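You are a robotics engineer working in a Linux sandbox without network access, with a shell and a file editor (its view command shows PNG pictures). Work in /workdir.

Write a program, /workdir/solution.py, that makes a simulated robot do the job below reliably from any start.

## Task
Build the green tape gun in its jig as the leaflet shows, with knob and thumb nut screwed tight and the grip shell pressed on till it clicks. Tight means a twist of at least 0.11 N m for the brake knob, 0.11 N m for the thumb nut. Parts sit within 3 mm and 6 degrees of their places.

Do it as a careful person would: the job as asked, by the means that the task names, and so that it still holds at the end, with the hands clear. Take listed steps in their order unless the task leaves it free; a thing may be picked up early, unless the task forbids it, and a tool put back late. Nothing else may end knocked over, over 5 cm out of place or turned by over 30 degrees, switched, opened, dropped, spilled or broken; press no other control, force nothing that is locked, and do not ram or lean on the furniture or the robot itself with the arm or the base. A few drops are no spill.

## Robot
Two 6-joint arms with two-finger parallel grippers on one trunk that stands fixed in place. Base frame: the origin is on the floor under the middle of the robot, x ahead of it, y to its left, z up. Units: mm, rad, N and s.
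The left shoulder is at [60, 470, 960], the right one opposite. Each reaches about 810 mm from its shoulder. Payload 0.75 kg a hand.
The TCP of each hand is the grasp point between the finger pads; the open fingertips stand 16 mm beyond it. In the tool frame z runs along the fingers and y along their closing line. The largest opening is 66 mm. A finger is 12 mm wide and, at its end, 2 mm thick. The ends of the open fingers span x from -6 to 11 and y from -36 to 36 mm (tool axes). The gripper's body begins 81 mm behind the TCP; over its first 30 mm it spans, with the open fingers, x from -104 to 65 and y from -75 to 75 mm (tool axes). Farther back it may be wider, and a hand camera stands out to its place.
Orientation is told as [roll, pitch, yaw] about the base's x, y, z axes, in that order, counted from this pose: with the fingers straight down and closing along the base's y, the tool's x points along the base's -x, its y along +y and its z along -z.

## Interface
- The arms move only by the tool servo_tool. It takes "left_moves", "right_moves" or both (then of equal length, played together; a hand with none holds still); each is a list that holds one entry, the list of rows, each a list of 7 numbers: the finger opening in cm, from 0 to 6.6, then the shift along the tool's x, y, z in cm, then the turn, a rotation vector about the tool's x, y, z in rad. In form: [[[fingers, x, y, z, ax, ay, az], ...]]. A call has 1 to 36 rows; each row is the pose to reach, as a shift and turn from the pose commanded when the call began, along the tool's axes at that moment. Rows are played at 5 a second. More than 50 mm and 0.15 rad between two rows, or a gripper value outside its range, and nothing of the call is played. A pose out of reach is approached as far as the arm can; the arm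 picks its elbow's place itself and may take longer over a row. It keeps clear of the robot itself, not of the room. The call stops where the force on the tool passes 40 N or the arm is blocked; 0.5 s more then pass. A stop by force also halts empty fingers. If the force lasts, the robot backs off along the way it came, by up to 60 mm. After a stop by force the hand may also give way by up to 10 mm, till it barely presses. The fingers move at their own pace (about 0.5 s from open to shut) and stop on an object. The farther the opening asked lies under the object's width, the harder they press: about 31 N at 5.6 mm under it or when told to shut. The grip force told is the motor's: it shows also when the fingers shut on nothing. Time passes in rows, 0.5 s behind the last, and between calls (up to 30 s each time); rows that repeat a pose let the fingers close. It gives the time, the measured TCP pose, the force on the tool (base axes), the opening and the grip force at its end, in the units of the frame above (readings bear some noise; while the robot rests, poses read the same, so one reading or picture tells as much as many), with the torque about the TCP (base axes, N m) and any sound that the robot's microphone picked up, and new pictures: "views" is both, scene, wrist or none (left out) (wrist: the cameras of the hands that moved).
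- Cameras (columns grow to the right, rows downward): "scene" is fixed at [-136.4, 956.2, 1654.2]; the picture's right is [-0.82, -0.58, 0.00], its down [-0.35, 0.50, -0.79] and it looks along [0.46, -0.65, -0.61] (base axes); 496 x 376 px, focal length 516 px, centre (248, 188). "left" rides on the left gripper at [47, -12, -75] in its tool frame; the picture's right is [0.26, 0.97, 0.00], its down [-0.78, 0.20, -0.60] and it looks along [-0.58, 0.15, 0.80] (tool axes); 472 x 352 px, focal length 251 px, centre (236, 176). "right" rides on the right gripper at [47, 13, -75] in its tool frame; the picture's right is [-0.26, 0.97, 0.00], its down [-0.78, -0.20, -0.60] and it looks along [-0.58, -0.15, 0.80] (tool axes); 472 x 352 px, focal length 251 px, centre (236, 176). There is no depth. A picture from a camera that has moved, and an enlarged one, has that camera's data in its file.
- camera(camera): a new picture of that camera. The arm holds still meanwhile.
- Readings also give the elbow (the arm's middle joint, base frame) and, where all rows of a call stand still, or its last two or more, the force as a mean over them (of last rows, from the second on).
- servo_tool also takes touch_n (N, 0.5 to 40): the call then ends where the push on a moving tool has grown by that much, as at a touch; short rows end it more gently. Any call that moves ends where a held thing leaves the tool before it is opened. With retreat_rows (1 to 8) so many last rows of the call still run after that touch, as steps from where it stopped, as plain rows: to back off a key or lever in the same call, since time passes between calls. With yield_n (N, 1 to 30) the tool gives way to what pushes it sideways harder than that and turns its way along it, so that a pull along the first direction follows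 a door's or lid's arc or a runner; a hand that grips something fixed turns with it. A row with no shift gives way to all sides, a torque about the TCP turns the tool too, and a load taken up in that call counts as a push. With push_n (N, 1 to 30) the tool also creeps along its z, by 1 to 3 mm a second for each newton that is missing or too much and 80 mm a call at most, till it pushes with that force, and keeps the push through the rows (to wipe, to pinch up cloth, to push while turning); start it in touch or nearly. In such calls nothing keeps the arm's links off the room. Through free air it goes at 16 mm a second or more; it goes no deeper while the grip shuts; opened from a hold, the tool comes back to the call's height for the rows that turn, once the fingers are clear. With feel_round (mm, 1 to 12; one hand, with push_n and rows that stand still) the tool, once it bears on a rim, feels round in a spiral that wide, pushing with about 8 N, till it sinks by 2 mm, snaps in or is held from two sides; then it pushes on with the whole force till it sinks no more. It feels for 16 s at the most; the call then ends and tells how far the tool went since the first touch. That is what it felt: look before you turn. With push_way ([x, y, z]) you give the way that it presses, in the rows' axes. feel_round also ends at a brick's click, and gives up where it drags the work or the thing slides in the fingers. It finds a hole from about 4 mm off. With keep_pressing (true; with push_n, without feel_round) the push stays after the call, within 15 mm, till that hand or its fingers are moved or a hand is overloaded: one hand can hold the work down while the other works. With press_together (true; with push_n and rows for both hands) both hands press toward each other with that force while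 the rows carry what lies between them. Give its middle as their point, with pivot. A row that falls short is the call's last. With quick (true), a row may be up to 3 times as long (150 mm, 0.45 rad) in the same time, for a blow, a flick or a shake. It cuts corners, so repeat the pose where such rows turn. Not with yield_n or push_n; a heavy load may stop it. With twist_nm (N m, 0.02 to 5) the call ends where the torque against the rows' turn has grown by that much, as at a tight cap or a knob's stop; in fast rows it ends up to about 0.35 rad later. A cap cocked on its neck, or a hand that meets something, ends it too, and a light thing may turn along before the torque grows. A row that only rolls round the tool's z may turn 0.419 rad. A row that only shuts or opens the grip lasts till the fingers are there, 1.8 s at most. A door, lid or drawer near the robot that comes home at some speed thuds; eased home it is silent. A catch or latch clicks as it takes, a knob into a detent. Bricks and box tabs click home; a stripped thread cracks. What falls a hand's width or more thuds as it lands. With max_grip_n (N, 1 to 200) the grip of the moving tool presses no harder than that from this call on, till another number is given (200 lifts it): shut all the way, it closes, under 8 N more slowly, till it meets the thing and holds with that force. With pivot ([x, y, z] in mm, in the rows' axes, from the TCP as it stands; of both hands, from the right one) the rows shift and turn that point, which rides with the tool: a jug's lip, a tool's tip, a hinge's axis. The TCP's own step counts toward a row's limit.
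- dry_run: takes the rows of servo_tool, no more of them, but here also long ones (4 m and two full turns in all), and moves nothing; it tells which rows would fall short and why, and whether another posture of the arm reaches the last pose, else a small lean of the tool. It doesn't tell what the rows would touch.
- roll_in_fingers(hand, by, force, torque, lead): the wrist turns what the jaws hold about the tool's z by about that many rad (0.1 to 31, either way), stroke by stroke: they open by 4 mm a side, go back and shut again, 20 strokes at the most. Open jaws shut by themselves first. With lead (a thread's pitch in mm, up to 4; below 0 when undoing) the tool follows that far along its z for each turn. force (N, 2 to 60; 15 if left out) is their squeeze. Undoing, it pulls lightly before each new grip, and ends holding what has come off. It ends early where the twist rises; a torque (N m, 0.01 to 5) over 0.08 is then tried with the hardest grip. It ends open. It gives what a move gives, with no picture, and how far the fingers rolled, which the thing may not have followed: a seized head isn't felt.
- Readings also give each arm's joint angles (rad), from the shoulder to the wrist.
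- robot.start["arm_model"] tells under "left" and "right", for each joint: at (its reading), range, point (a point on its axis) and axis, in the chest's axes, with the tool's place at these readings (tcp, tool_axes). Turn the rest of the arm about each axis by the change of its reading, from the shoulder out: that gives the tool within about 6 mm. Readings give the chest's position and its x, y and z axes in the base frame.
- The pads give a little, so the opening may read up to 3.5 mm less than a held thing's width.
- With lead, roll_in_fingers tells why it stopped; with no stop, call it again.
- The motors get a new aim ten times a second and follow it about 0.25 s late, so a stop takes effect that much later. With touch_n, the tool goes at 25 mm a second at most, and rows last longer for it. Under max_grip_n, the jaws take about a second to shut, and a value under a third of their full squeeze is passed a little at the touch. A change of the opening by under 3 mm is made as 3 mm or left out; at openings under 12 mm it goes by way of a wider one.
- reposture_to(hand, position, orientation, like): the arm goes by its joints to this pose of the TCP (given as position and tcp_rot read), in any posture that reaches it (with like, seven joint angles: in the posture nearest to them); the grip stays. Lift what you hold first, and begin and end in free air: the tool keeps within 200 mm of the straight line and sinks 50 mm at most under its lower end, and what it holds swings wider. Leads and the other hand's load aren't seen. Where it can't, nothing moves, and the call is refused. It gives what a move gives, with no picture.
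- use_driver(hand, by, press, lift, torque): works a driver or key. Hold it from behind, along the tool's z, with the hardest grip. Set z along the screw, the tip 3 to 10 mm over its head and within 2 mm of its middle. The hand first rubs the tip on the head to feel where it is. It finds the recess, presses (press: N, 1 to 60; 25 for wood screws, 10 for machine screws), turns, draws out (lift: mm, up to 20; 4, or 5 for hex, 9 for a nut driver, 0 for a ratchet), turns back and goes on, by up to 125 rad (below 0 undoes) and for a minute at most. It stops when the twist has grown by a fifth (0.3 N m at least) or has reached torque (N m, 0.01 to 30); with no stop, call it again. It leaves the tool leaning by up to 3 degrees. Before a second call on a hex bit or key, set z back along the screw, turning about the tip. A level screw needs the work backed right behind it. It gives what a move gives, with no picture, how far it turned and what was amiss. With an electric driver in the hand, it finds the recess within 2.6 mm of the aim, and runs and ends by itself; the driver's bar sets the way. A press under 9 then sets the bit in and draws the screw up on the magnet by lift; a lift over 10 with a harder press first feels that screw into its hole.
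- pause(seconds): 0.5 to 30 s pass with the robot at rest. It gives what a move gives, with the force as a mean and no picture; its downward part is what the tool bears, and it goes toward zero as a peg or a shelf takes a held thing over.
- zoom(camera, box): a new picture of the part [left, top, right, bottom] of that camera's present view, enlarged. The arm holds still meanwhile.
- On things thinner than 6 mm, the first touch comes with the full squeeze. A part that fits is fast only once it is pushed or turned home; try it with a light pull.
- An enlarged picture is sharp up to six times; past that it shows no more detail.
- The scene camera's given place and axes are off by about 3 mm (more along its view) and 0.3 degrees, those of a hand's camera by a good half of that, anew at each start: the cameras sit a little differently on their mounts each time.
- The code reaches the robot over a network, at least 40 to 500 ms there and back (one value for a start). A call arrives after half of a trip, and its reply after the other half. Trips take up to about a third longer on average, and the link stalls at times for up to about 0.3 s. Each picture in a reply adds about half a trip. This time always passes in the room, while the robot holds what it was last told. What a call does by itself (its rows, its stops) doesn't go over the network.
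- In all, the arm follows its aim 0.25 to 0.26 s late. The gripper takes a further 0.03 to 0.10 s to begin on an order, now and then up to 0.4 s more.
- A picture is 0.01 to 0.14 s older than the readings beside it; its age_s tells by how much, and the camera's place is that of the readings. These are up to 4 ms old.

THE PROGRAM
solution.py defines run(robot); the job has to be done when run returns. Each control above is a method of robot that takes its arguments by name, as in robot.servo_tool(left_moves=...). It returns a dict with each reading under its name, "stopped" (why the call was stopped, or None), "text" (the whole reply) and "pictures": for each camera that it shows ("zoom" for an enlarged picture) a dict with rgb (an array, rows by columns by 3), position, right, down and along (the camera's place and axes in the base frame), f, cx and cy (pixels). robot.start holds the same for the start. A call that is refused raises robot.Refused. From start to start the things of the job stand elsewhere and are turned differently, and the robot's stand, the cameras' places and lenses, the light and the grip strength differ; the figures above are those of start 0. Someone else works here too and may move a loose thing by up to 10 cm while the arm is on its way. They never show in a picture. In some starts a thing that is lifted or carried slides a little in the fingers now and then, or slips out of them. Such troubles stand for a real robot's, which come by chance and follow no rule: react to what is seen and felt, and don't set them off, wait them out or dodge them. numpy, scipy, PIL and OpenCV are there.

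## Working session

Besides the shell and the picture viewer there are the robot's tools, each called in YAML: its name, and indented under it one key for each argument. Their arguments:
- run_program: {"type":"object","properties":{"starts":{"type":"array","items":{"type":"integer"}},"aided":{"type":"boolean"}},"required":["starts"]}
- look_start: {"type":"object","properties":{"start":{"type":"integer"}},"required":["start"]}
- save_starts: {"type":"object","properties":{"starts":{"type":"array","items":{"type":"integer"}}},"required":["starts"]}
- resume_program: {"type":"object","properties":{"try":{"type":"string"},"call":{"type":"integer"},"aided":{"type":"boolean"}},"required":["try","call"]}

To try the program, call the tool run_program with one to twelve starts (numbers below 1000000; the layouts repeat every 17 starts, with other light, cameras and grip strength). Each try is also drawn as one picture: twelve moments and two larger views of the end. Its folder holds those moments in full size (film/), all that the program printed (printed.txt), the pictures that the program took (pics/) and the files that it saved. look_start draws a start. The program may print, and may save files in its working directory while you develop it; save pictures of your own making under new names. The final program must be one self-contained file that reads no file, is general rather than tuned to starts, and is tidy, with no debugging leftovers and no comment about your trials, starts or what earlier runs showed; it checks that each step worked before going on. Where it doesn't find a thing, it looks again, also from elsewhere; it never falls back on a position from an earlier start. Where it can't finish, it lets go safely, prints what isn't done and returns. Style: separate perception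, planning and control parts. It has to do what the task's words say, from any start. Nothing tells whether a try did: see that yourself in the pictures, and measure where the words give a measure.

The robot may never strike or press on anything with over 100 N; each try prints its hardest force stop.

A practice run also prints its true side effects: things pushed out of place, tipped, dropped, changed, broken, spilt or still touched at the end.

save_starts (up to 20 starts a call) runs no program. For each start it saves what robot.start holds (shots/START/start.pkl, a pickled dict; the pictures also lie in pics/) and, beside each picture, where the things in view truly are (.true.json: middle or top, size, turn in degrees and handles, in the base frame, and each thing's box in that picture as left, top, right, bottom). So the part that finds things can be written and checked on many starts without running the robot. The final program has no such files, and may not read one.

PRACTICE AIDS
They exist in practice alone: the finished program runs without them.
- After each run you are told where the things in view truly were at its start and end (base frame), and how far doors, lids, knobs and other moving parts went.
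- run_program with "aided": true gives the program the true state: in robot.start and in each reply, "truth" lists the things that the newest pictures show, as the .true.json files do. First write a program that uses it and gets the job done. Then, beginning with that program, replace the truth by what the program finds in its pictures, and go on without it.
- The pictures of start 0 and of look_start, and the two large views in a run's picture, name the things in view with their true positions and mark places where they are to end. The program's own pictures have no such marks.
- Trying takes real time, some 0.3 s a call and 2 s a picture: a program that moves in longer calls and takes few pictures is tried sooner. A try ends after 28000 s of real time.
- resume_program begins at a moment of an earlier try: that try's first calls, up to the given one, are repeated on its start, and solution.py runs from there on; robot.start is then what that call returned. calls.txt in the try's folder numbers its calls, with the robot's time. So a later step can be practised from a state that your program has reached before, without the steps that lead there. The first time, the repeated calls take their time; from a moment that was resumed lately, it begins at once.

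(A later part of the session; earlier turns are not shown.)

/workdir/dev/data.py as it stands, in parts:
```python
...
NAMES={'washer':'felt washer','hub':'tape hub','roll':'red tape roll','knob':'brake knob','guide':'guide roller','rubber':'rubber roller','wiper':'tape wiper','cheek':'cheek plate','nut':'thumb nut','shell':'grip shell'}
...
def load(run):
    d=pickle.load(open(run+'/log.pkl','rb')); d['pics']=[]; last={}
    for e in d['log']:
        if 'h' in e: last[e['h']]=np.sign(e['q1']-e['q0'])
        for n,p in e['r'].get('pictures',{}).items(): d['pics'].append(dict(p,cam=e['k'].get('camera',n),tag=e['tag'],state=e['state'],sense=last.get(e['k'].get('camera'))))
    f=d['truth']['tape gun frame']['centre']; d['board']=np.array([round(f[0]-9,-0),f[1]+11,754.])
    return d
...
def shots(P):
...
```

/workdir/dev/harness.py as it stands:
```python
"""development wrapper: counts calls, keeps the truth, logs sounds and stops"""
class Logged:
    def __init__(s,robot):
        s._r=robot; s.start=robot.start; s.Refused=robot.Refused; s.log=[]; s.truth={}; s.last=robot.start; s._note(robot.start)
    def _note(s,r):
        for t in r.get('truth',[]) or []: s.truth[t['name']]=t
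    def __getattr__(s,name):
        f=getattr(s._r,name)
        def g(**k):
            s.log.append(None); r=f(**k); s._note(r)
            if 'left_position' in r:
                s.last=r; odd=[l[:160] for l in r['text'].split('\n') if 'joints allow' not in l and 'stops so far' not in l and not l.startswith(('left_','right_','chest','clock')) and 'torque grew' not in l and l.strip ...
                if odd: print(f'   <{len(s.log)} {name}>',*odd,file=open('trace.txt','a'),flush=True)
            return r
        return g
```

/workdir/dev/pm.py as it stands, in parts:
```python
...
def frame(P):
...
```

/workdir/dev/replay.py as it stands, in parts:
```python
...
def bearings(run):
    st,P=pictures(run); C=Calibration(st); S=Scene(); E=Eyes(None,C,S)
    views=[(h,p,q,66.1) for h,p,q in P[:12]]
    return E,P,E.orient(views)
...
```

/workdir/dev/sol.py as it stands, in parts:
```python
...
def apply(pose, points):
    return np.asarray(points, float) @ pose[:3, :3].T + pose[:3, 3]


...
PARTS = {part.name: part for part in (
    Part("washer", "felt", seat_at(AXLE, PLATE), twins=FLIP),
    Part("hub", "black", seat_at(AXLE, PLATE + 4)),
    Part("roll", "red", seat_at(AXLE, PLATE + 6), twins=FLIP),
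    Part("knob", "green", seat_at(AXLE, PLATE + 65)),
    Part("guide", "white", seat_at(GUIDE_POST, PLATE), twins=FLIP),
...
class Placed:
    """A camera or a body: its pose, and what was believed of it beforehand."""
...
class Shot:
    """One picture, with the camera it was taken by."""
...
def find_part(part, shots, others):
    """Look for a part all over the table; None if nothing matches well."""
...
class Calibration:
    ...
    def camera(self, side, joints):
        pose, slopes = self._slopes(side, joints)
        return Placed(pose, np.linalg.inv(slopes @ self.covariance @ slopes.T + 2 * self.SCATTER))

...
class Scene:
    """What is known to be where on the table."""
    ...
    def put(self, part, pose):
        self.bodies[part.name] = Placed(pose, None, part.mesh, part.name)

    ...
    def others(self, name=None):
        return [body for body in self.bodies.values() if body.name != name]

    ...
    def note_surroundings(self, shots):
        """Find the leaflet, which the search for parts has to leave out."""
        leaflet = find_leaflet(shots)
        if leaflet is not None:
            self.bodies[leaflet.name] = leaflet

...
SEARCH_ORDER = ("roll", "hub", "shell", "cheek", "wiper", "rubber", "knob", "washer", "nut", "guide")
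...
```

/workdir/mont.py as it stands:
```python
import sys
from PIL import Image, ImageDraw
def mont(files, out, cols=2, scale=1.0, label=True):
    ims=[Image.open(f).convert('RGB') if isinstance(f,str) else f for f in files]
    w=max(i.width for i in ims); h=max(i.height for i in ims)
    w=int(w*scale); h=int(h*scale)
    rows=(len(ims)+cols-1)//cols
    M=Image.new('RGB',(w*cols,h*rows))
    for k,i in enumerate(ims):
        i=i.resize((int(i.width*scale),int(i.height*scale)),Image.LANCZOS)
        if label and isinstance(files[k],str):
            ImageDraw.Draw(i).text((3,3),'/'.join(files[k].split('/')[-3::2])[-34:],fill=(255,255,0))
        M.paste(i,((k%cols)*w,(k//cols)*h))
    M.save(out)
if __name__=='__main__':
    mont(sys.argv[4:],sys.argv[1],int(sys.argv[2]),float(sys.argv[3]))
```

```bash
cd /workdir; cat src/45_scene.py; python3 mont.py /tmp/m.png 3 1 runs/038_start105/pics/0{21,24,26,29,31,34}_right.png
```

```text
class Scene:
    """What is known to be where on the table."""

    def __init__(self):
        self.solids = frame_solids()
        self.frame = Placed(np.eye(4), certainty([0.6, 0.6, 0.05], [0.03, 0.03, 0.5]), Mesh(self.solids), "frame")
        self.fixed = [Placed(np.eye(4), None, BOARD_MESH, "board"), self.frame]
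        self.bodies = {body.name: body for body in self.fixed}
        self.clutter = np.zeros((0, 3))

    def put(self, part, pose):
        self.bodies[part.name] = Placed(pose, None, part.mesh, part.name)

    def seat(self, part):
        """The part's place on the frame, which has a little play in its jig."""
        return self.frame.pose @ part.seat

    def note_fitted(self, part):
        """A fitted part that has next to no play is from now on one of the frame's landmarks."""
        if part.name in CLOSE_FITS:
            self.put(part, self.seat(part))
            self.solids += [solid.moved(part.seat) for solid in part_solids()[part.name]]
            self.frame.mesh = Mesh(self.solids)

    def others(self, name=None):
        return [body for body in self.bodies.values() if body.name != name]

    def clouds(self, without=None):
        """Points on everything that stands above the table and the board."""
        clouds = [apply(body.pose, body.mesh.cloud) for body in self.others(without) if body.name != "board"]
        return clouds + [BOARD_MESH.cloud[BOARD_MESH.cloud[:, 2] > 1], self.clutter]

    def note_surroundings(self, shots):
        """Find the leaflet, which the search for parts has to leave out."""
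        leaflet = find_leaflet(shots)
        if leaflet is not None:
            self.bodies[leaflet.name] = leaflet

    def note_clutter(self, shots):
        """Put walls round the unknown things that stand beside the board."""
        plan = find_clutter(shots, self.others())
        plan[np.ix_(np.abs(PLAN_X) < BOARD[0] / 2 + 25, np.abs(PLAN_Y) < BOARD[1] / 2 + 25)] = 0
        plan[PLAN_X < 0] = 0
        rows, columns = np.nonzero(plan - cv2.erode(plan, disc(3)))
        outline = np.c_[PLAN_X[rows], PLAN_Y[columns]]
        self.clutter = np.concatenate([level(outline, z) for z in np.arange(TABLE_TOP, 80, 6)])


class Eyes:
    """Takes pictures with the hands' cameras and works out where they were taken from."""

    def __init__(self, robot, calibration, scene):
        self.robot, self.calibration, self.scene = robot, calibration, scene
        self.woods = {side: np.array([5.0, 0.05, 0.25]) for side in SIDES}

    def trace(self, *what):
        pass

    def picture(self, side):
        return self.robot.camera(camera=side)["pictures"][side]

    def enlarged(self, side, shot, focus, radius):
        """A zoom on the ball round the focus, or None if it fills the picture anyway."""
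        size = np.array([shot.width, shot.height])
        half = size / size[1] * max(shot.f * radius / np.linalg.norm(focus - shot.camera.pose[:3, 3]), size[1] / 10)
        if half[1] > 0.38 * size[1]:
            return None
        centre = np.clip(shot.pixels(focus), half, size - half)
        box = np.round(np.r_[centre - half, centre + half]).astype(int).tolist()
        return self.robot.zoom(camera=side, box=box)["pictures"]["zoom"]

    def shot(self, side, picture, camera, width):
        shot = Shot(picture, camera)
        shot.cover([solid.moved(inverse(self.calibration.mounts[side].pose)) for solid in finger_solids(width)])
        shot.wood = self.woods[side]
        return shot

    def register(self, side, joints, shots):
        """Fit the shots' common camera to the board and the frame; True if they showed well."""
        camera, frame, fixed = shots[0].camera, self.scene.frame, self.scene.fixed
        before = frame.pose

        def placing(start, handicap):
            camera.pose, frame.pose = start, before
            return support_of(fit(shots[:1], fixed, self.scene.others(), 8)) - handicap, camera.pose, frame.pose

        doubt = np.degrees(np.sqrt(np.trace(np.linalg.inv(camera.prior)[3:, 3:])))
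        if doubt > 2:
            swing_camera(shots[0], fixed, min(7, 2.5 * doubt))
        placings = [placing(camera.pose, 0)]
        if placings[0][0] < 0.78:
            camera.pose, frame.pose = camera.expected, before
            placings += [placing(start, 0.015) for start in likely_cameras(shots[0], fixed, 3)]
        support, camera.pose, frame.pose = max(placings, key=lambda entry: entry[0])
        traces = fit(shots, fixed, self.scene.others(), 4)
        enough = 0.55 if support == placings[0][0] else 0.64
        if max(support, support_of(traces)) < enough or sum(len(trace.ids) for trace in traces) < 40:
            camera.pose, frame.pose = camera.expected, before
            return False
        surprise = difference(camera.pose, camera.expected)
        if surprise @ camera.prior @ surprise > 80 and support > 0.7:
            self.calibration.loosen(3, 0.7)
        self.calibration.learn(side, joints, camera)
        return True

    def orient(self, views):
        """Learn the cameras' mounts and the board's place from a first tour; no shots if it was not found."""
        for side in SIDES:
            own = [(picture, width) for hand, picture, _, width in views if hand == side]
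            fit_mount(self.calibration.mounts[side], own)
            tints = [self.shot(side, picture, None, width).wood_tint() for picture, width in own]
            tints = [tint for tint in tints if tint is not None]
            if tints:
                self.woods[side] = np.median(tints, axis=0)
        board = find_board([self.shot(side, picture, self.calibration.camera(side, joints), width)
                            for side, picture, joints, width in views])
        if board is None:
            return []
        self.calibration.anchor(self.calibration.board @ board)
        shots = self.placed_shots(views)
        return shots if len(self.calibration.sightings) >= len(views) / 2 else []

    def placed_shots(self, views):
        """Shots of a tour's views, each fitted to the work where that shows in it."""
        shots = [self.shot(side, picture, None, width) for side, picture, _, width in views]
        unplaced = list(zip(shots, views))[::-1]
        for _ in range(2):
            for entry in list(unplaced):
                shot, (side, _, joints, _) = entry
                shot.camera = self.calibration.camera(side, joints)
                if self.register(side, joints, [shot]):
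                    unplaced.remove(entry)
        for shot in shots:
            shot.camera.prior = None
        return shots

    def has_in_view(self, arm, point):
        x, y, z = apply(inverse(arm.pose @ self.calibration.mounts[arm.side].pose), point)
        return bool(z < 330 and abs(x) < 0.7 * z and abs(y) < 0.62 * z)

    def sight(self, arm, blockers, focus, radius):
        """Shots from where the arm is, enlarged round the focus too, and whether they could be fitted to the work."""
        side = arm.side
        camera = self.calibration.camera(side, arm.joints)
        shots = [self.shot(side, self.picture(side), camera, arm.width)]
        zoom = self.enlarged(side, shots[0], focus, radius)
        if zoom is not None:
            shots.append(self.shot(side, zoom, camera, arm.width))
            shots[1].enlarged = True
        for shot in shots:
            shot.blockers = list(blockers)
        placed = self.register(side, arm.joints, shots)
        if not placed and len(edges_in_view(shots[0], self.scene.fixed, 120)[0]) > 120:
            self.calibration.loosen(7, 1.5)
            camera.prior = self.calibration.camera(side, arm.joints).prior
            placed = self.register(side, arm.joints, shots)
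        self.trace(side, placed, camera)
        return shots, placed

    def look(self, blockers, focus, radius):
        """Shots from the arms, given with what blocks their views; tells the arms where they truly are."""
        sights = [self.sight(arm, blockers[arm], focus, radius) for arm in blockers]
        every = [shot for shots, _ in sights for shot in shots]
        if sum(placed for _, placed in sights) > 1:
            fit(every, self.scene.fixed, self.scene.others(), 3)
        for arm, (shots, placed) in zip(blockers, sights):
            camera = shots[0].camera
            doubt = camera.spread if placed else np.linalg.inv(camera.prior)
            camera.play, camera.prior = np.linalg.inv(doubt + np.linalg.inv(certainty(0.25, 0.02))), None
            arm.seen_from(camera.pose)
        for shot in every:
            shot.blockers = [body for body in shot.blockers if body.name not in PARTS]
        return every
```

View /tmp/m.png

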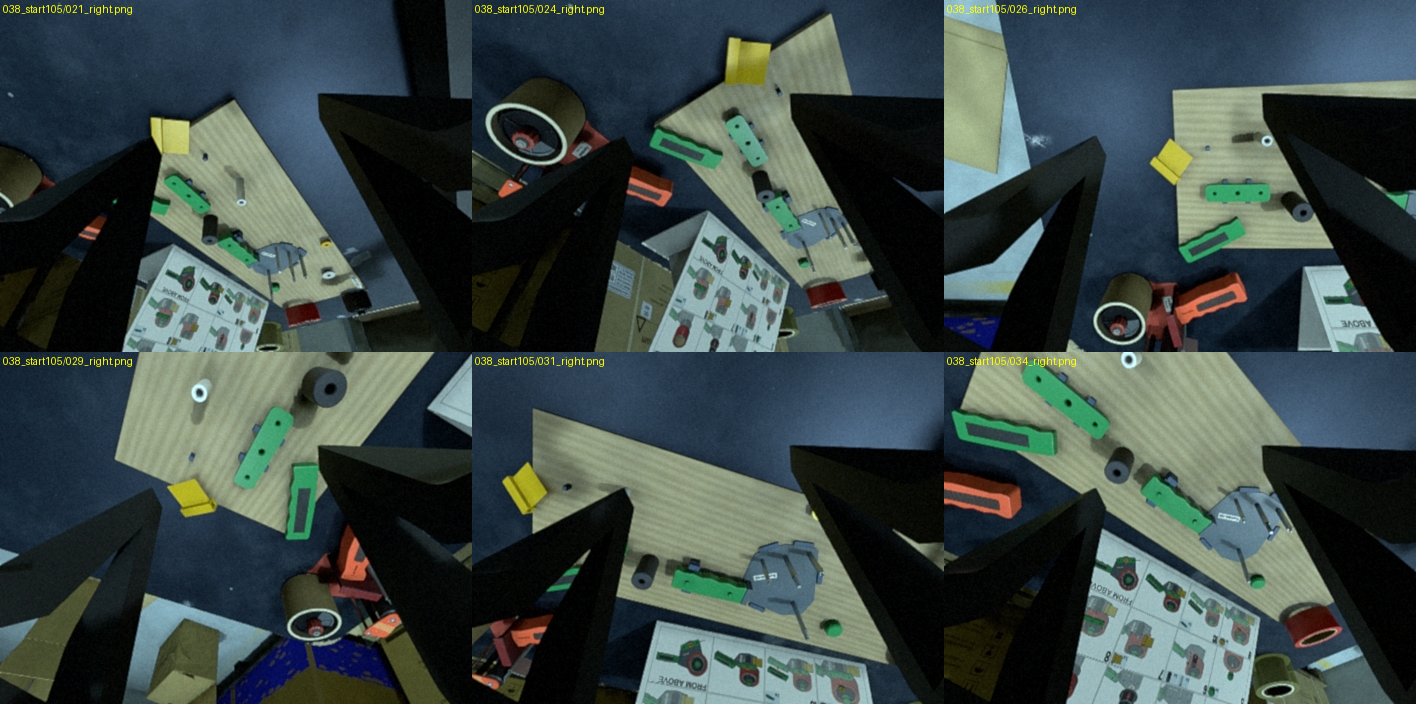

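```bash
cd /workdir; head -12 runs/038_start105/trace.txt; cat dev/replay.py; cat dev/drive.py; ls runs | wc -l; du -sh runs; df -h . | tail -1
```

```text
[28 52s] found roll [ 78.  359.9  22.2]
[28 52s] found hub [-92.1 372.4  25. ]
[28 52s] found shell [ 109.9 -293.7    7.6]
[28 52s] found cheek [  25.7 -254.5   10. ]
[28 52s] found rubber [  42.3 -169.7   25.2]
[28 52s] found knob [ 73.  162.6   4.1]
[28 52s] found washer [-74.7 175.8  11.8]
[28 52s] found nut [-117.8   37.2    6.1]
[28 52s] found guide [166.9 151.   -6.1]
== checkpoint washer call 28 cpu 40
[31 87s] seen washer v1 sup 0.75 sc 8.2 [-75.1 176.7  11.1] tilt 0  n2
[34 94s] at grasp washer left [-1.3  0.6 -0.8] 1.0 0.0
from data import *
import json,os
def pictures(run):
    """(side, picture, joints) for every wide hand picture of a run, and zooms as (None, picture, None)"""
    n=int(run.split('start')[1]); d=f'/workdir/runs/{run}/pics/'
    st=pickle.load(open(f'/workdir/shots/{n%17}/start.pkl','rb')); out=[]
    def cam(j): return rigid(np.array([j['right'],j['down'],j['along']]).T,j['position'])
    def ortho(p): u,_,v=np.linalg.svd(p[:3,:3]); return rigid(u@v,p[:3,3])
    L={h:Linkage(h,st) for h in SIDES}; M={}
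    for h in SIDES:
        tool=rigid(Rotation.from_euler('xyz',st[h+'_tcp_rot']).as_matrix()@TOOL_DOWN,st[h+'_position']); M[h]=inverse(tool)@ortho(cam(st['pictures'][h]))
    for f in sorted(os.listdir(d),key=lambda f:(int(f.split('_')[0]),f)):
        if not f.endswith('.json') or f.startswith('000'): continue
        j=json.load(open(d+f)); h=f[:-5].split('_')[1]; j['rgb']=np.array(Image.open(d+f[:-4]+'png').convert('RGB'))
        out.append((h,j,L[h].solve(ortho(cam(j))@inverse(M[h]))) if h in SIDES else (None,j,None))
    return st,out
def bearings(run):
    st,P=pictures(run); C=Calibration(st); S=Scene(); E=Eyes(None,C,S)
    views=[(h,p,q,66.1) for h,p,q in P[:12]]
    return E,P,E.orient(views)
if __name__=='__main__':
    E,P,shots=bearings(sys.argv[1]); C=E.calibration
    print([f"{h[0]}{g[0]:.1f}/{g[1]:.1f}" for h,j,p,w in C.sightings for g in [gap(C.tool(h,j)@C.mounts[h].pose,p)]])
    for s in shots: print(round(support_of([Trace(s,b,E.scene.fixed,3) for b in E.scene.fixed]),2),end=' ')
    mont([overlay(s,E.scene.fixed) for s in shots[:6]],'/tmp/m.png',3,1)
import sys,os,time,pickle,builtins
sys.path.insert(0,'/workdir/dev')
from data import *
from harness import Logged
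import sol
np.set_printoptions(precision=1,suppress=True,linewidth=220)
OUT=open('trace.txt','a')
def log(*a): print(*a,file=OUT,flush=True)
def both(*a):
    import traceback
    e=sys.exc_info()[1]
    if e is not None and not isinstance(e,Setback): a=a+('BUG',traceback.format_exc()[-700:])
    print(*a,flush=True); log('!!',*a)
sol.print=both
class Dev(Job):
    count=0
    def truth(s,part):
        t=s.robot.truth.get(NAMES[part.name]); b=s.robot.truth.get('tape gun board')
        return None if t is None or b is None else (np.round(rot_z(-90-b['yaw'])@(np.array(t['centre'])-[*b['centre'][:2],754])).astype(int).tolist(),t['tilt'],int(t['yaw']))
    def trace(s,what,part,*a):
        head=f"[{len(s.robot.log)} {s.robot.last['clock']:.0f}s] {what} {part.name if part else ''}"
        if a and isinstance(a[0],list) and isinstance(a[0][0],Shot):
            shots,pose,support=a[:3]; Dev.count+=1; b=Placed(pose,None,part.mesh,part.name)
            for i,sh in enumerate(shots): overlay(sh,[b]+s.scene.fixed,s.scene.others(part.name)+sh.blockers,g=.7).save(f'v{Dev.count:03d}{"abcd"[i]}_{what}_{part.name}.jpg',quality=88)
            arm=[x for x in s.arms.values() if x.part is part]
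            pickle.dump(dict(name=part.name,what=what,pose=pose,truth=s.truth(part),hand=arm[0].pose if arm else None,shots=[dict(rgb=np.round(np.exp(sh.log)-18).astype('uint8'),f=sh.f,cx=sh.middle[0]+.5,cy=sh.middle[1]+.5,free=np.packbits(sh.free),wood=sh.wood,camera=sh.camera.pose,enlarged=sh.enlarged,blockers=[(b.pose,int(round(s.arms['left'].width)),int(round(s.arms['right'].width))) for b in sh.blockers]) for sh in shots],camera=shots[0].camera.pose,expected=shots[0].camera.expected,others={b.name:b.pose for b in s.scene.others(part.name)}),open(f'v{Dev.count:03d}.pkl','wb'))
            log(head,f'v{Dev.count} sup {support:.2f} sc {a[3]:.1f}',apply(pose,part.mesh.centre),f'tilt {angle_between(pose[:3,2],UP):.0f}',s.truth(part) or '',f'n{len(shots)}',
                  *( ['in',apply(arm[0].held,part.mesh.centre),'w',arm[0].width] if arm else []),*a[4:])
        else:
            log(head,*[(x*[1,1,1,57.3,57.3,57.3] if isinstance(x,np.ndarray) and x.shape==(6,) else round(float(x),1) if isinstance(x,float) else x[:70] if isinstance(x,str) else x) for x in a if x is not None])
    def checkpoint(s,name):
        r=s.robot; objs=[s,s.eyes,*s.arms.values()]
        for o in objs: o.robot=None
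        for a in s.arms.values(): a.reply={k:v for k,v in a.reply.items() if k!='pictures'}
        pickle.dump((s,r.truth,len(r.log),Dev.count),open(f'cp_{name}.pkl','wb'))
        for o in objs: o.robot=r
        log('== checkpoint',name,'call',len(r.log),f'cpu {time.process_time():.0f}',*[(t['centre'][:2],t['yaw']) for t in [r.truth.get('tape gun board')] if t])
    def fit(s,part):
        s.checkpoint(part.name)
        if s.only and part.name not in s.only: return True
        return super().fit(part)
    def step(s,part):
        s.steps=getattr(s,'steps',0)+1
        if s.steps>s.limit: raise KeyboardInterrupt
        return super().step(part)
def eye_trace(s,side,placed,camera):
    d=gap(camera.pose,camera.expected)
    if not placed or d[0]>4.5 or d[1]>1.3: log(f'[{len(s.robot.log)} {s.robot.last["clock"]:.0f}s]','unregistered' if not placed else 'far',side,np.array(d),camera.pose[:3,3])
Eyes.trace=eye_trace
def resume(robot,path):
    s,truth,n,Dev.count=pickle.load(open(path,'rb')); r=Logged(robot); r.truth={**truth,**r.truth}; r.log=[None]*n
    if 'clock' not in r.last: r.last=s.arms['left'].reply
    for o in [s,s.eyes,*s.arms.values()]: o.robot=r
    for a in s.arms.values():
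        a.clicked=False
        if a.part: a.part=PARTS[a.part.name]
    if not hasattr(s.scene,'solids'):
        s.scene.solids=frame_solids()
        for n in list(PARTS)[:list(PARTS).index(os.path.basename(path)[3:-4])]: s.scene.note_fitted(PARTS[n])
    return s
def go(robot,run=None,first='washer',only=None,limit=12):
    """the job, from a checkpoint if given"""
    job=resume(robot,f'/workdir/runs/{run}/cp_{first}.pkl') if run else Dev(Logged(robot))
    job.only,job.limit=only,limit; left=list(PARTS)[list(PARTS).index(first):]
    try:
        if not run: job.get_bearings()
        while left:
            job.steps=0
            if not job.fit(PARTS[left[0]]): break
            left.pop(0)
        job.stand_back()
    except KeyboardInterrupt: pass
    both('LEFT',left,f'calls {len(job.robot.log)} cpu {time.process_time():.0f}')
    return job
107
9.3G	runs
/dev/vda        252G   11G   71G  14% /
```

```bash
cd /workdir; cat dev/data.py; ls shots | tr '\n' ' '; ls shots/3 shots/3/pics; ls runs | sed 's/.*_start//' | sort -n | uniq | tr '\n' ' '; python3 -c "
import json;print(json.dumps(json.load(open('shots/3/pics/000_scene.true.json')))[:900])"
```

```text
from sol import *
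import pickle,glob,time,sys
from PIL import Image
sys.path.insert(0,'/workdir')
from mont import mont
np.set_printoptions(precision=1,suppress=True,linewidth=200)
NAMES={'washer':'felt washer','hub':'tape hub','roll':'red tape roll','knob':'brake knob','guide':'guide roller','rubber':'rubber roller','wiper':'tape wiper','cheek':'cheek plate','nut':'thumb nut','shell':'grip shell'}
RUNS=sorted(glob.glob('/workdir/runs/00[89]*'))
def reading(L,st,h): return L.solve(rigid(Rotation.from_euler('xyz',st[h+'_tcp_rot']).as_matrix()@TOOL_DOWN,st[h+'_position']))
def load(run):
    d=pickle.load(open(run+'/log.pkl','rb')); d['pics']=[]; last={}
    for e in d['log']:
        if 'h' in e: last[e['h']]=np.sign(e['q1']-e['q0'])
        for n,p in e['r'].get('pictures',{}).items(): d['pics'].append(dict(p,cam=e['k'].get('camera',n),tag=e['tag'],state=e['state'],sense=last.get(e['k'].get('camera'))))
    f=d['truth']['tape gun frame']['centre']; d['board']=np.array([round(f[0]-9,-0),f[1]+11,754.])
    return d
def overlay(shot,bodies,others=(),scale=1,g=.8):
    im=cv2.resize((255*(np.clip(np.exp(shot.log)-18,0,255)/255)**g).astype('uint8'),None,fx=scale,fy=scale,interpolation=cv2.INTER_CUBIC)
    for b in bodies:
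        ids=visible_edges(shot,b,list(bodies)+list(others),spacing=3,limit=3000)[0]
        for p in shot.project(apply(shot.relative(b),b.mesh.points[ids])):
            x,y=np.round((p+.5)*scale-.5).astype(int); w=2 if scale>1.5 else 1; im[y:y+w,x:x+w]=(255,0,255)
    return Image.fromarray(im)

def pose_error(part,a,b):
    out=[]
    for t in part.twins:
        c=b@t; d=np.linalg.norm(apply(a,part.mesh.centre)-apply(c,part.mesh.centre))
        out.append((angle_between(a[:3,2],c[:3,2]) if part.round else gap(a,c)[1],d))
    return min(out)[::-1]
def shots(P):
    S=[]
    for p in P:
        s=Shot(p,Placed(p['pose'])); s.cover([x.moved(inverse(p['mount'])) for x in finger_solids(p['state'][p['cam']+'_grip_width'])]); S.append(s)
    for h in SIDES:
        w=np.median([t for t in (s.wood_tint() for s,p in zip(S,P) if p['cam']==h) if t is not None],0)
        for s,p in zip(S,P):
            if p['cam']==h: s.wood=w
    return S
FRAME_MESH=Mesh(frame_solids())
0 1 10 11 12 13 14 15 16 2 3 4 5 6 7 8 9 shots/3:
pics
start.pkl

shots/3/pics:
000_left.json
000_left.png
000_left.true.json
000_right.json
000_right.png
000_right.true.json
000_scene.json
000_scene.png
000_scene.true.json
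0 1 2 6 8 9 13 17 18 19 20 21 22 23 24 26 27 28 29 31 32 33 34 35 38 39 41 44 48 49 51 52 56 58 59 61 62 63 64 65 66 68 69 70 71 72 74 77 78 82 84 100 101 102 103 104 105 106 107 108 109 {"time_s": 0.0, "things": [{"name": "felt washer", "centre": [430.0, 175.0, 765.0], "size": [34.0, 34.0, 4.0], "yaw": -90.0, "tilt": 0, "foot_top_z": [763.0, 767.0], "box": [199, 190, 208, 198]}, {"name": "tape hub", "centre": [413.0, 371.0, 780.0], "size": [88.0, 88.0, 61.0], "yaw": 37.0, "tilt": 14, "foot_top_z": [736.0, 824.0], "box": [157, 156, 180, 179]}, {"name": "red tape roll", "centre": [582.0, 359.0, 776.0], "size": [102.0, 102.0, 48.0], "yaw": 92.0, "tilt": 15, "foot_top_z": [739.0, 813.0], "box": [192, 135, 218, 159]}, {"name": "rubber roller", "centre": [547.0, -170.0, 780.0], "size": [30.0, 30.0, 52.0], "yaw": 154.0, "tilt": 0, "foot_top_z": [754.0, 805.0], "box": [290, 222, 299, 238]}, {"name": "guide roller", "centre": [445.0, -225.0, 780.0], "size": [14.0, 14.0, 52.0], "yaw": -90.0, "tilt": 0, "foot_top_z": [754.0, 805.0], "box": [282, 250, 287, 263]}, {"name": "tape wip
```

```bash
cd /workdir; cat src/25_models.py; cat src/60_control.py
```

```text
BOARD = (260.0, 700.0, 14.0)
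BOARD_TOP = 754.0
PLATE = 3.0
POST_TOP = 55.0
POST_HEADING = 118.0
AXLE = np.array([45.6, 75.5])
MIDDLE_POST = np.array([-32.7, 25.3])
SQUARE_POST = MIDDLE_POST + 35.0 * rot_z(POST_HEADING)[:2, 0]
GUIDE_POST = MIDDLE_POST - 35.0 * rot_z(POST_HEADING)[:2, 0]
HANDLE = rigid(rot_z(-90), [41.9, -72.9, 27.0])


def handle_outline():
    along = np.r_[-55.8, np.linspace(-49, 49, 22), 55.8]
    front = np.c_[along, -15.5 - 1.23 * np.cos(2 * np.pi * (along - 2.0) / 27.7)]
    t = np.linspace(-1, 1, 9)
    back = np.c_[-55.8 * t, 17.0 - 1.1 * t - 2.0 * t ** 2]
    radii = np.zeros(len(front) + len(back))
    radii[[0, len(front) - 1, len(front), -1]] = 2.7
    return rounded(np.r_[front, back], radii, 2)


def post(centre, radius, shoulder, tip, top):
    return lathe([(radius, PLATE), (radius, shoulder), (tip, shoulder + 0.01),
                  (tip, top - 1.5), (tip - 1, top)], "steel", centre, 16)


def frame_solids():
    plate = [(78.4, 67.5), (66.4, 101.6), (31.3, 107.5), (-60.7, 67.6),
             (-52.5, 17.2), (-22.6, -20.7), (61.5, -20.7)]
    peg = [(3, 0), (3, 5), (2, 6)]
    return [prism(rounded(plate, 7.6), 0, PLATE, "plate"),
            post(AXLE, 4, 66.2, 3, 78), post(MIDDLE_POST, 4, POST_TOP, 3, 74.4),
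            post(GUIDE_POST, 3, POST_TOP, 2, 61.5),
            prism(rectangle(6.4, 6.4, SQUARE_POST, POST_HEADING), PLATE, POST_TOP, "steel"),
            lathe([(2, POST_TOP), (2, 60), (1, 61.5)], "steel", SQUARE_POST, 16),
            prism(rectangle(31.7, 9, (41.6, -11.6)), PLATE, 27.3, "plate"),
            decal(rectangle(36, 9, (11.6, 11.3), POST_HEADING), PLATE, "paper"),
            prism(handle_outline(), -13.8, 0, "green").moved(HANDLE),
            lathe(peg, "green", (34, 0), 12).moved(HANDLE),
            lathe(peg, "green", (-34, 0), 12).moved(HANDLE)]


def board_solids():
    blocks = [(29.6, 7.7, (74.5, 22.5), 78.9, 5.4), (29.6, 7.7, (-16.5, 91.7), 23.5, 5.4),
              (29.6, 7.7, (-61.2, 41.8), 98.9, 5.4), (29.6, 7.7, (-41.2, -4.5), 128.2, 5.4),
              (30, 15.3, (37.7, -103), 0, 11.7), (8, 15.3, (18.7, -103), 0, 20.5),
              (8, 15.3, (63, -103), 0, 20.5), (6, 6, (-45, -300), 0, 13),
              (40, 7.5, (25.6, -237), 0, 7.3), (40, 7.5, (25.6, -273), 0, 7.3)]
    pegs = [(2.8, (-60, -225)), (3.8, (-60, -160)), (3.6, (-75, 175))]
    return ([prism(rectangle(*BOARD[:2]), -BOARD[2], 0, "wood"), decal(rectangle(12, 100, (-119, 288)), 0, "paper")]
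            + [prism(rectangle(*block[:4]), 0, block[4], "blue") for block in blocks]
            + [lathe([(radius, 0), (radius, 13)], "blue", centre, 12) for radius, centre in pegs])


def bores(outline, height):
    return [decal(outline, height, "hole"), decal(outline, 0, "hole", -1)]


def part_solids():
    """Each part as it sits in the gun, with its origin under the middle of its bore."""
    hub = [(44, 0), (44, 2), (35, 2.01), (35, 48.5), (32, 48.51), (32, 2.5), (11, 2.51), (11, 61)]
    roll = [(38.1, 0), (41.2, 0), (51, 0), (51, 48), (41.2, 48), (38.1, 48), (38.1, 0)]
    return {
        "washer": [lathe([(17, 0), (17, 4)], "felt", sides=32)] + bores(circle(4.7), 4),
        "hub": [lathe(hub, "black", sides=48), decal(circle(4.4), 61, "hole")],
        "roll": [lathe(roll, ["open", "card", "red", "red", "red", "card", "card", "open"], sides=48)],
        "knob": [lathe([(14.6, 0), (14.6, 11.8), (14.2, 11.81), (14.2, 14), (12, 16)], "green", sides=32),
                 decal(circle(3.5), 0, "hole", -1)],
        "guide": [lathe([(7, 0), (7, 51.5)], "white")] + bores(circle(3.4), 51.5),
        "rubber": [lathe([(14.3, 0), (15, 0.8), (15, 50.7), (14.3, 51.5)], "rubber", sides=32)]
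        + bores(circle(4.4), 51.5),
        "wiper": [prism(rectangle(13.8, 13.8), 0, 51.5, "yellow"),
                  prism(rectangle(37.1, 1.4, (25.45, 0)), 2, 49.5, "yellow")] + bores(rectangle(7.5, 7.5), 51.5),
        "cheek": [prism(rounded(rectangle(98, 28), 7), 0, 7, "green")] + bores(circle(3.3, sides=16), 7)
        + bores(circle(2.3, (35, 0), 16), 7) + bores(circle(2.3, (-35, 0), 16), 7),
        "nut": [lathe([(6.9, 0), (6.9, 2.8), (12, 2.81), (12, 12)], "brass")] + bores(circle(3.4), 12),
        "shell": [prism(handle_outline(), 0, 14.2, "green"), decal(rectangle(69.5, 15.7, (7.7, 0)), 14.2, "rubber")]
        + [decal(circle(3.4, (x, 0), 16), 0, "hole", -1) for x in (34, -34)],
    }


FINGER_SECTIONS = [(-81, -20, 20, 8.5, 28), (-62, -22, 22, 7, 28), (-53, -28.5, 29.5, 6, 28),
                   (-46, -28, 27, 5.5, 27.5), (-35, -20.1, 18.4, 5.2, 24.8), (16, -1.4, 8.7, 0, 1)]
HAND_BOXES = [((-21, -75, -105), (22, 75, -81)), ((-36, -36, -142), (36, 36, -95)),
              ((-104, -40, -148), (-36, 40, -105)), ((-28, -28, -235), (28, 28, -140)),
              ((22, -34, -100), (65, 34, -68))]
CAMERA_MOUNTS = {"left": rigid(rotation(np.radians([-31.14, -23.97, 72.45])), [47.2, -12.4, -74.6]),
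                 "right": rigid(rotation(np.radians([-25.64, -33.36, 100.78])), [47.1, 12.6, -75.4])}


def finger_solids(opening):
    """Both fingers in the tool frame; only the tapering tips have trustworthy edges."""
    solids = []
    for side in (1, -1):
        rings = [level(np.array([[high, outer], [low, outer], [low, inner], [high, inner]])[::side]
                       * [1, side] + [0, side * opening / 2], z)
                 for z, low, high, inner, outer in FINGER_SECTIONS]
        solids += [Solid(rings[-2:], ["open", "finger", "finger"]), Solid(rings[:-1], "finger", False)]
    return solids


def hand_solids(opening):
    boxes = [prism(rectangle(*np.subtract(high, low)[:2], np.add(high, low)[:2] / 2), low[2], high[2], "finger", False)
             for low, high in HAND_BOXES]
    return finger_solids(opening) + boxes


BOARD_MESH = Mesh(board_solids(), 2.0)


class Part:
    """A part's shape and looks, where it goes, and the turns that leave it the same."""

    def __init__(self, name, colour, seat, is_round=True, twins=()):
        self.name, self.colour, self.seat, self.round = name, colour, seat, is_round
        self.mesh = Mesh(part_solids()[name], 1.0)
        self.height = np.ptp(self.mesh.corners[:, 2])
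        middle = rigid(None, UP * self.mesh.centre[2])
        self.twins = [np.eye(4)] + [middle @ rigid(turn) @ inverse(middle) for turn in twins]
        points, normals, colours = self.mesh.surface(self.mesh.radius / 6)
        own = colours == COLOUR_NAMES.index(colour)
        self.patches, self.patch_normals = points[own], normals[own]
        self.patch_area = (self.mesh.radius / 6) ** 2


def seat_at(centre, z, heading=0.0):
    return rigid(rot_z(heading), [*centre, z])


FLIP = (rot_x(180),)
PARTS = {part.name: part for part in (
    Part("washer", "felt", seat_at(AXLE, PLATE), twins=FLIP),
    Part("hub", "black", seat_at(AXLE, PLATE + 4)),
    Part("roll", "red", seat_at(AXLE, PLATE + 6), twins=FLIP),
    Part("knob", "green", seat_at(AXLE, PLATE + 65)),
    Part("guide", "white", seat_at(GUIDE_POST, PLATE), twins=FLIP),
    Part("rubber", "rubber", seat_at(MIDDLE_POST, PLATE), twins=FLIP),
    Part("wiper", "yellow", seat_at(SQUARE_POST, PLATE, POST_HEADING), False, FLIP),
    Part("cheek", "green", seat_at(MIDDLE_POST, POST_TOP, POST_HEADING), False, (rot_z(180), rot_x(180), rot_y(180))),
    Part("nut", "brass", seat_at(MIDDLE_POST, POST_TOP + 7)),
    Part("shell", "green", shifted(HANDLE, UP * 1.5), False))}
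CLOSE_FITS = ("hub", "knob", "guide", "rubber", "cheek", "nut")


# ======================================================================
# Control: soft arms, moved so that their readings arrive where they should
# ======================================================================


FULL_GRIP = 200
ASTRAY, CROSSED = "it could not keep to its way", "the other arm is in its way"


def eased(steps):
    """Shares of a move for about so many full steps, starting and ending gently."""
    speeds = np.r_[0.4, np.ones(max(int(np.ceil(steps - 1.0)), 1)), 0.45, 0.15]
    return np.cumsum(speeds) / speeds.sum()


class Arm:
    """One arm and its gripper.  Poses are true ones, in the work frame."""

    SAG = np.array([0, 32, 32, 0, 0, 0]) / 1000
    FRICTION = np.array([1.7, 15, 8.5, 3, 3.5, 4]) / 1000
    STIFFNESS = np.array([75, 280, 250, 70, 70, 70])

    def __init__(self, robot, side, calibration):
        self.robot, self.side, self.calibration = robot, side, calibration
        self.linkage = calibration.linkages[side]
        self.clicked = False
        self.note(robot.start)
        self.aim = self.goal = self.joints
        self.sense, self.trim = np.zeros((2, 6))
        self.unsure = True
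        self.error = np.eye(4)
        self.opening = WIDEST
        self.part = self.held = self.span = None

    def note(self, reply):
        turn = Rotation.from_euler("xyz", reply[self.side + "_tcp_rot"]).as_matrix() @ TOOL_DOWN
        rough = np.array(reply[self.side + "_joint angles"])[Linkage.MOVING]
        joints = self.linkage.solve(rigid(turn, reply[self.side + "_position"]), rough)
        self.joints = joints if np.abs(joints - rough).max() < 0.03 else rough
        self.width = reply[self.side + "_grip_width"]
        self.force = np.array(reply[self.side + "_contact_force"])
        self.torque = np.array(reply[self.side + "_wrist_torque"])
        self.reply = reply
        self.clicked |= bool(re.search(r"heard:.*(snap|click)", reply.get("text", "")))

    def pose_at(self, joints):
        return self.calibration.tool(self.side, joints) @ self.error

    @property
    def pose(self):
        return self.pose_at(self.joints)

    def seen_from(self, camera):
        """Take note of where the hand's camera was found to be."""
        self.error = inverse(self.calibration.tool(self.side, self.joints)) @ camera @ inverse(self.calibration.mounts[self.side].pose)

    def readings_for(self, poses, near=None):
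        return self.calibration.joints(self.side, poses @ inverse(self.error), near)

    def jump(self, joints):
        """Go by the robot's own joint move, which also tells exactly what the arm aims at."""
        aim = joints - self.SAG * self.linkage.loads(joints)
        pose = self.linkage.forward(aim)
        self.unsure = False
        self.note(self.robot.reposture_to(
            hand=self.side, position=pose[:3, 3].tolist(), like=np.insert(aim, 2, 0).tolist(),
            orientation=Rotation.from_matrix(pose[:3, :3] @ TOOL_DOWN).as_euler("xyz").tolist()))
        self.aim, self.goal = aim, self.joints
        self.sense, self.trim = np.zeros((2, 6))

    def subdivided(self, aims, quick):
        """The aims after the first, with more put in wherever a step is longer than a row may be."""
        rows = []
        for first, last in zip(aims, aims[1:]):
            mm, degrees = gap(*self.linkage.forward(np.array([first, last])))
            length = max(mm / 42, degrees / 7.5, np.abs(last - first).max() / 0.2) / (2.5 if quick else 1)
            rows.extend([last] if length < 1 else self.subdivided(np.linspace(first, last, 2 + int(length)), quick))
        return np.array(rows)

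    def play(self, aims, **options):
        """Send the aims as rows; returns why the robot stopped early, if it did."""
        aims = self.subdivided([self.aim, *aims], "quick" in options)
        while len(aims):
            moves = inverse(self.linkage.forward(self.aim)) @ self.linkage.forward(aims[:36])
            turns = Rotation.from_matrix(moves[:, :3, :3]).as_rotvec()
            count = np.r_[np.linalg.norm(turns, axis=1) > 2.6, True].argmax()
            rows = np.c_[np.full(len(moves), self.opening), moves[:, :3, 3]] / 10
            self.note(self.robot.servo_tool(**{self.side + "_moves": [np.c_[rows, turns][:count].tolist()]}, **options))
            self.aim, aims = aims[count - 1], aims[count:]
            astray = "out of reach" in self.reply["text"] or np.abs(self.joints - self.aim).max() > 0.6
            if self.reply["stopped"] or astray:
                self.aim = self.goal = self.joints
                self.unsure = True
                return self.reply["stopped"] or (CROSSED if "other arm" in self.reply["text"] else ASTRAY)
        return None

    def follow(self, path, fade=False, fingers_first=False, **options):
        """Lead the readings along the path, allowing for gravity and friction."""
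        if self.unsure:
            with contextlib.suppress(self.robot.Refused):
                self.jump(self.joints)
        aims = [self.aim] if fingers_first else []
        for joints, share in zip(path, np.linspace(1, 0, len(path) + 1)[1:]):
            self.sense = np.clip(self.sense + (joints - self.goal) / 0.003, -1, 1)
            self.goal = joints
            aims.append(joints - self.SAG * self.linkage.loads(joints) + self.FRICTION * self.sense
                        + self.trim * (share if fade else 1))
        self.trim = self.trim * (not fade)
        return self.play(aims, **options)

    def sweep(self, stops, speed=30.0):
        """Move by the joints through the stops, at most speed mm to a row."""
        fine = np.concatenate([np.linspace(a, b, 12) for a, b in zip(stops, stops[1:])])
        poses = self.linkage.forward(fine)
        steps = [max(mm, 6 * degrees, 300 * np.abs(turn).max()) / speed + 1e-6
                 for (mm, degrees), turn in zip(map(gap, poses, poses[1:]), np.diff(fine, axis=0))]
        along = np.r_[0, np.cumsum(steps)]
        return self.follow(np.array([np.interp(eased(along[-1]) * along[-1], along, angles) for angles in fine.T]).T, True)

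    def pass_through(self, poses, **options):
        """Move through the poses, as far as they are within reach."""
        path = [self.goal]
        for pose in poses:
            joints = self.readings_for(pose, path[-1])
            if self.linkage.room(joints) < -0.05:
                break
            path.append(joints)
        return self.follow(path[1:], **options) if len(path) > 1 else "out of reach"

    def glide(self, pose, speed=10.0, **options):
        """Move along the straight line to the pose."""
        first = self.pose_at(self.goal)
        mm, degrees = gap(first, pose)
        return self.pass_through([blend(first, pose, share) for share in eased(max(mm, 4 * degrees) / speed)], **options)

    def shift(self, offset, speed=8.0):
        return self.glide(shifted(self.pose_at(self.goal), offset), speed)

    def miss(self, pose):
        return pose[:3, 3] - self.pose[:3, 3]

    def settle(self, pose, way, tolerance):
        """Come to the pose from the given way, and again with a corrected aim until it is met."""
        stopped = self.glide(pose)
        for _ in range(3):
            miss = self.miss(pose)
            if stopped or np.linalg.norm(miss - 0.7 * (miss @ way) * way) < tolerance:
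                break
            joints = self.goal
            self.trim = self.trim + np.clip(0.5 * (joints - self.joints), -0.01, 0.01)
            out = np.nan_to_num(self.readings_for(shifted(pose, 14 * way), joints) - joints)
            back = np.where(out < 0, -1, 1) * np.clip(np.abs(out), [0.007, 0.016, 0.016, 0.014, 0.014, 0.014], 0.05)
            stopped = self.follow([joints + back * share for share in (0.6, 1, 1, 0.65, 0.3, 0.08, 0)])
        return stopped

    def close_in(self, pose, way, distance):
        """Go straight in to the pose from so far out; a hand that arrives beside it backs out and aims again."""
        aim = pose
        for attempt in range(3):
            if attempt:
                self.glide(shifted(aim, distance * way))
            stopped = self.settle(shifted(aim, distance * way), way, 1.6) or self.glide(aim, 6)
            miss = self.miss(pose)
            if stopped or np.linalg.norm(miss) < 2.0:
                break
            aim = shifted(aim, 0.7 * np.clip(miss, -4, 4))
        return stopped

    def relax(self):
        """Aim at where the arm is, so that it neither presses nor creeps."""
        self.goal, self.sense = self.joints, np.zeros(6)
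        self.follow([self.goal])

    def touch_down(self, distance):
        """Sink gently by the distance, or onto what is there."""
        self.shift(-UP * distance, 4)
        self.relax()

    def give(self, force):
        """How far the joints give under a force that pushes the fingertips up."""
        tips = self.linkage.forward(self.joints + np.r_[np.zeros((1, 6)), 1e-3 * np.eye(6)]) @ np.r_[FINGERTIP, 1]
        return force * (tips[1:, 2] - tips[0, 2]) / self.STIFFNESS

    def lean(self):
        """The level direction in which a part skids when the hand is merely lowered onto something."""
        moved = self.pose_at(self.joints + self.give(1.0)) - self.pose
        return unit((moved @ np.r_[FINGERTIP, 1])[:3] * [1, 1, 0])

    def bear(self, force):
        """Press straight down on what is under the hand with about so many newtons."""
        return self.follow(np.linspace(self.goal, self.joints - self.give(force), 5)[[1, 2, 3, 4, 4]])

    def rub(self, place, distance, degrees):
        """Slide so far the way that a part skids, twisting both ways about the upright through the place."""
        shares = np.linspace(0, 1, 15 if degrees else 7)[1:]
        turns = spin(2, np.radians(degrees) * np.sin(2 * np.pi * shares))
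        poses = rigid(None, place) @ turns @ rigid(None, -place) @ self.pose_at(self.goal)
        self.pass_through(shifted(poses, np.outer(distance * shares, self.lean())))

    def open_to(self, opening):
        self.opening = float(np.clip(opening, 0, WIDEST))
        for _ in range(3):
            self.play([self.aim], max_grip_n=FULL_GRIP)
            if self.width > self.opening - 4:
                break

    def squeeze(self, force):
        """Shut the fingers until they press with the force."""
        self.opening = 0.0
        for _ in range(4):
            self.play([self.aim], max_grip_n=force)
            if self.reply[self.side + "_finger_force"] > 0.7 * min(force, 22):
                break
```

```bash
cd /workdir/dev; cat > sv.py <<'E'
"""survey data set: python3 sv.py  (adds runs that are missing)"""
from replay import *
import re
os.makedirs('/workdir/sv',exist_ok=True)
def truth(n):
    T={}
    for f in glob.glob(f'/workdir/shots/{n%17}/pics/*.true.json'):
        for t in json.load(open(f))['things']: T[t['name']]=t
    b={0:(505,100),8:(505,100),2:(505,0),3:(505,0),5:(505,50),10:(555,50),14:(555,50),11:(555,0)}.get(n%17,(555,-50))
    return {k:(np.array(T[v]['centre'])-[*b,754],T[v]['tilt']) for k,v in NAMES.items() if v in T}
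def load_sv(n):
    d=pickle.load(open(f'/workdir/sv/{n}.pkl','rb')); S=Scene(); S.frame.pose=d['frame']; shots=[]
    for e in d['shots']:
        s=Shot(e,Placed(e['camera'])); s.free=np.unpackbits(e['free'])[:s.free.size].reshape(s.free.shape); s.wood=e['wood']; shots.append(s)
    return S,shots
def numbers(): return sorted(int(f[:-4]) for f in os.listdir('/workdir/sv'))
if __name__=='__main__':
    runs={}
    for r in sorted(os.listdir('/workdir/runs')):
        m=re.match(r'(\d+)_start(\d+)$',r)
        if m and int(m[1])>=14 and os.path.exists(f'/workdir/runs/{r}/pics/005_left.png'): runs[int(m[2])]=r
    for n,r in list(runs.items())[int(sys.argv[1])::2]:
        if os.path.exists(f'/workdir/sv/{n}.pkl'): continue
        try: E,P,shots=bearings(r)
        except Exception as e: print(r,'ERR',e); continue
        if not shots: print(r,'none'); continue
        pickle.dump(dict(frame=E.scene.frame.pose,shots=[dict(rgb=np.round(np.exp(s.log)-18).astype('uint8'),f=s.f,cx=s.middle[0]+.5,cy=s.middle[1]+.5,free=np.packbits(s.free),wood=s.wood,camera=s.camera.pose) for s in shots]),open(f'/workdir/sv/{n}.pkl','wb'))
        print(r,len(E.calibration.sightings),end='; ',flush=True)
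E
export OMP_NUM_THREADS=1; (python3 sv.py 0 > /tmp/a.txt 2>&1 &  python3 sv.py 1 > /tmp/b.txt 2>&1; wait); cat /tmp/a.txt /tmp/b.txt | cut -c1-1500; python3 -c "
from sv import *
for n in range(17): print(n,[k for k in NAMES if k not in truth(n)],truth(n).get('guide'),truth(n).get('wiper'))"
```

```text
022_start2 12; 022_start6 12; 024_start34 12; 023_start38 12; 024_start41 12; 037_start48 12; 037_start22 12; 026_start56 12; 026_start61 12; 027_start62 12; 027_start78 12; 028_start63 12; 028_start66 12; 034_start70 12; 034_start72 12; 034_start77 12; 034_start84 12; 035_start101 12; 037_start103 12; 037_start31 12; 037_start27 12; 038_start104 12; 038_start106 12; 038_start108 12; 022_start13 12; 022_start9 12; 037_start35 12; 025_start39 12; 024_start44 12; 024_start49 12; 026_start52 12; 026_start59 12; 027_start58 12; 027_start64 12; 028_start51 12; 037_start65 12; 034_start68 12; 034_start71 12; 034_start74 12; 034_start82 12; 035_start100 12; 035_start102 12; 036_start18 12; 036_start69 12; 037_start28 12; 038_start105 12; 038_start107 12; 038_start109 12; 
0 ['nut'] (array([ 157., -223.,   -7.]), 90) (array([  69., -275.,    8.]), 88)
1 [] (array([   2., -162.,   26.]), 0) (array([ -27., -331.,    5.]), 90)
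2 [] (array([ -63., -192.,   26.]), 0) (array([  28., -386.,   -9.]), 90)
3 [] (array([ -60., -225.,   26.]), 0) (array([ -26., -355.,    3.]), 110)
4 [] (array([ -60., -225.,   26.]), 0) (array([  26., -357.,    2.]), 61)
5 [] (array([  14., -161.,   26.]), 0) (array([  58., -363.,   11.]), 3)
6 [] (array([ -39., -190.,   26.]), 0) (array([  -8., -337.,    5.]), 90)
7 [] (array([ -54., -210.,   26.]), 0) (array([ -22., -351.,    3.]), 90)
8 [] (array([  47., -180.,   26.]), 0) (array([ -51., -329.,    7.]), 90)
9 [] (array([  70., -182.,   26.]), 0) (array([  16., -364.,   -1.]), 90)
10 [] (array([ 104., -179.,   26.]), 0) (array([ 126., -301.,    5.]), 90)
11 [] (array([  98., -123.,   26.]), 0) (array([  23., -350.,    5.]), 90)
12 [] (array([ -15., -223.,   26.]), 0) (array([ -50., -334.,    5.]), 90)
13 [] (array([  27., -158.,   26.]), 0) (array([ -11., -256.,    9.]), 90)
14 [] (array([ -20., -216.,   26.]), 0) (array([  22., -371.,   11.]), 3)
15 [] (array([ 155., -136.,    7.]), 66) (array([ -65., -300.,   25.]), 3)
16 [] (array([ -16., -152.,   26.]), 0) (array([  47., -350.,    5.]), 90)
```

```bash
cd /workdir/dev; cat > sv2.py <<'E'
"""evaluate the survey's search: sv2.py half [parts]"""
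from sv import *
import sol
def evaluate(n,names):
    S,shots=load_sv(n); T=truth(n); S.note_surroundings(shots); out=[]
    cache=f'/workdir/sv_found/{n}.pkl'; old=pickle.load(open(cache,'rb')) if os.path.exists(cache) else {}
    for name in SEARCH_ORDER:
        part=PARTS[name]
        if names and name not in names:
            if old.get(name) is not None: S.put(part,old[name])
            continue
        t=time.process_time(); b=find_part(part,shots,S.others(name)); t=time.process_time()-t
        if b is not None: S.put(part,b.pose)
        if not names: old[name]=None if b is None else b.pose
        if name in T:
            if b is None: out.append(f'{name}:NONE')
            else:
                c=apply(b.pose,part.mesh.centre); d=np.linalg.norm(c-T[name][0])
                if d>7: out.append(f'{name}:{d:.0f}@{np.round(c).astype(int).tolist()}')
    if not names: os.makedirs('/workdir/sv_found',exist_ok=True); pickle.dump(old,open(cache,'wb'))
    return out
if __name__=='__main__':
    t=time.process_time()
    for n in numbers()[int(sys.argv[1])::2]:
        o=evaluate(n,sys.argv[2:])
        if o: print(n,f'({n%17})',*o,flush=True)
    print('cpu',round(time.process_time()-t))
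E
cat > two.sh <<'E'
#!/bin/bash
export OMP_NUM_THREADS=1; s=$1; shift
(python3 $s 0 "$@" > /tmp/a.txt 2>&1 &  python3 $s 1 "$@" > /tmp/b.txt 2>&1; wait); cat /tmp/a.txt /tmp/b.txt
E
chmod +x two.sh; timeout 3000 ./two.sh sv2.py
```

```text
Still running in the background as job /tmp/bash_jobs.1000/9b4d8d14761f (pid 11701).
```

```bash
cat /tmp/bash_jobs.1000/9b4d8d14761f/stdout
```

```text
61 (10) guide:249@[157, 63, 0]
68 (0) washer:103@[-173, 191, -18]
72 (4) wiper:8@[28, -358, -6] guide:389@[161, 94, 0]
108 (6) guide:419@[187, 162, 0]
cpu 703
105 (3) wiper:NONE guide:122@[-124, -324, -5]
107 (5) guide:341@[199, 124, -5]
109 (7) guide:431@[170, 157, 1]
cpu 673
```

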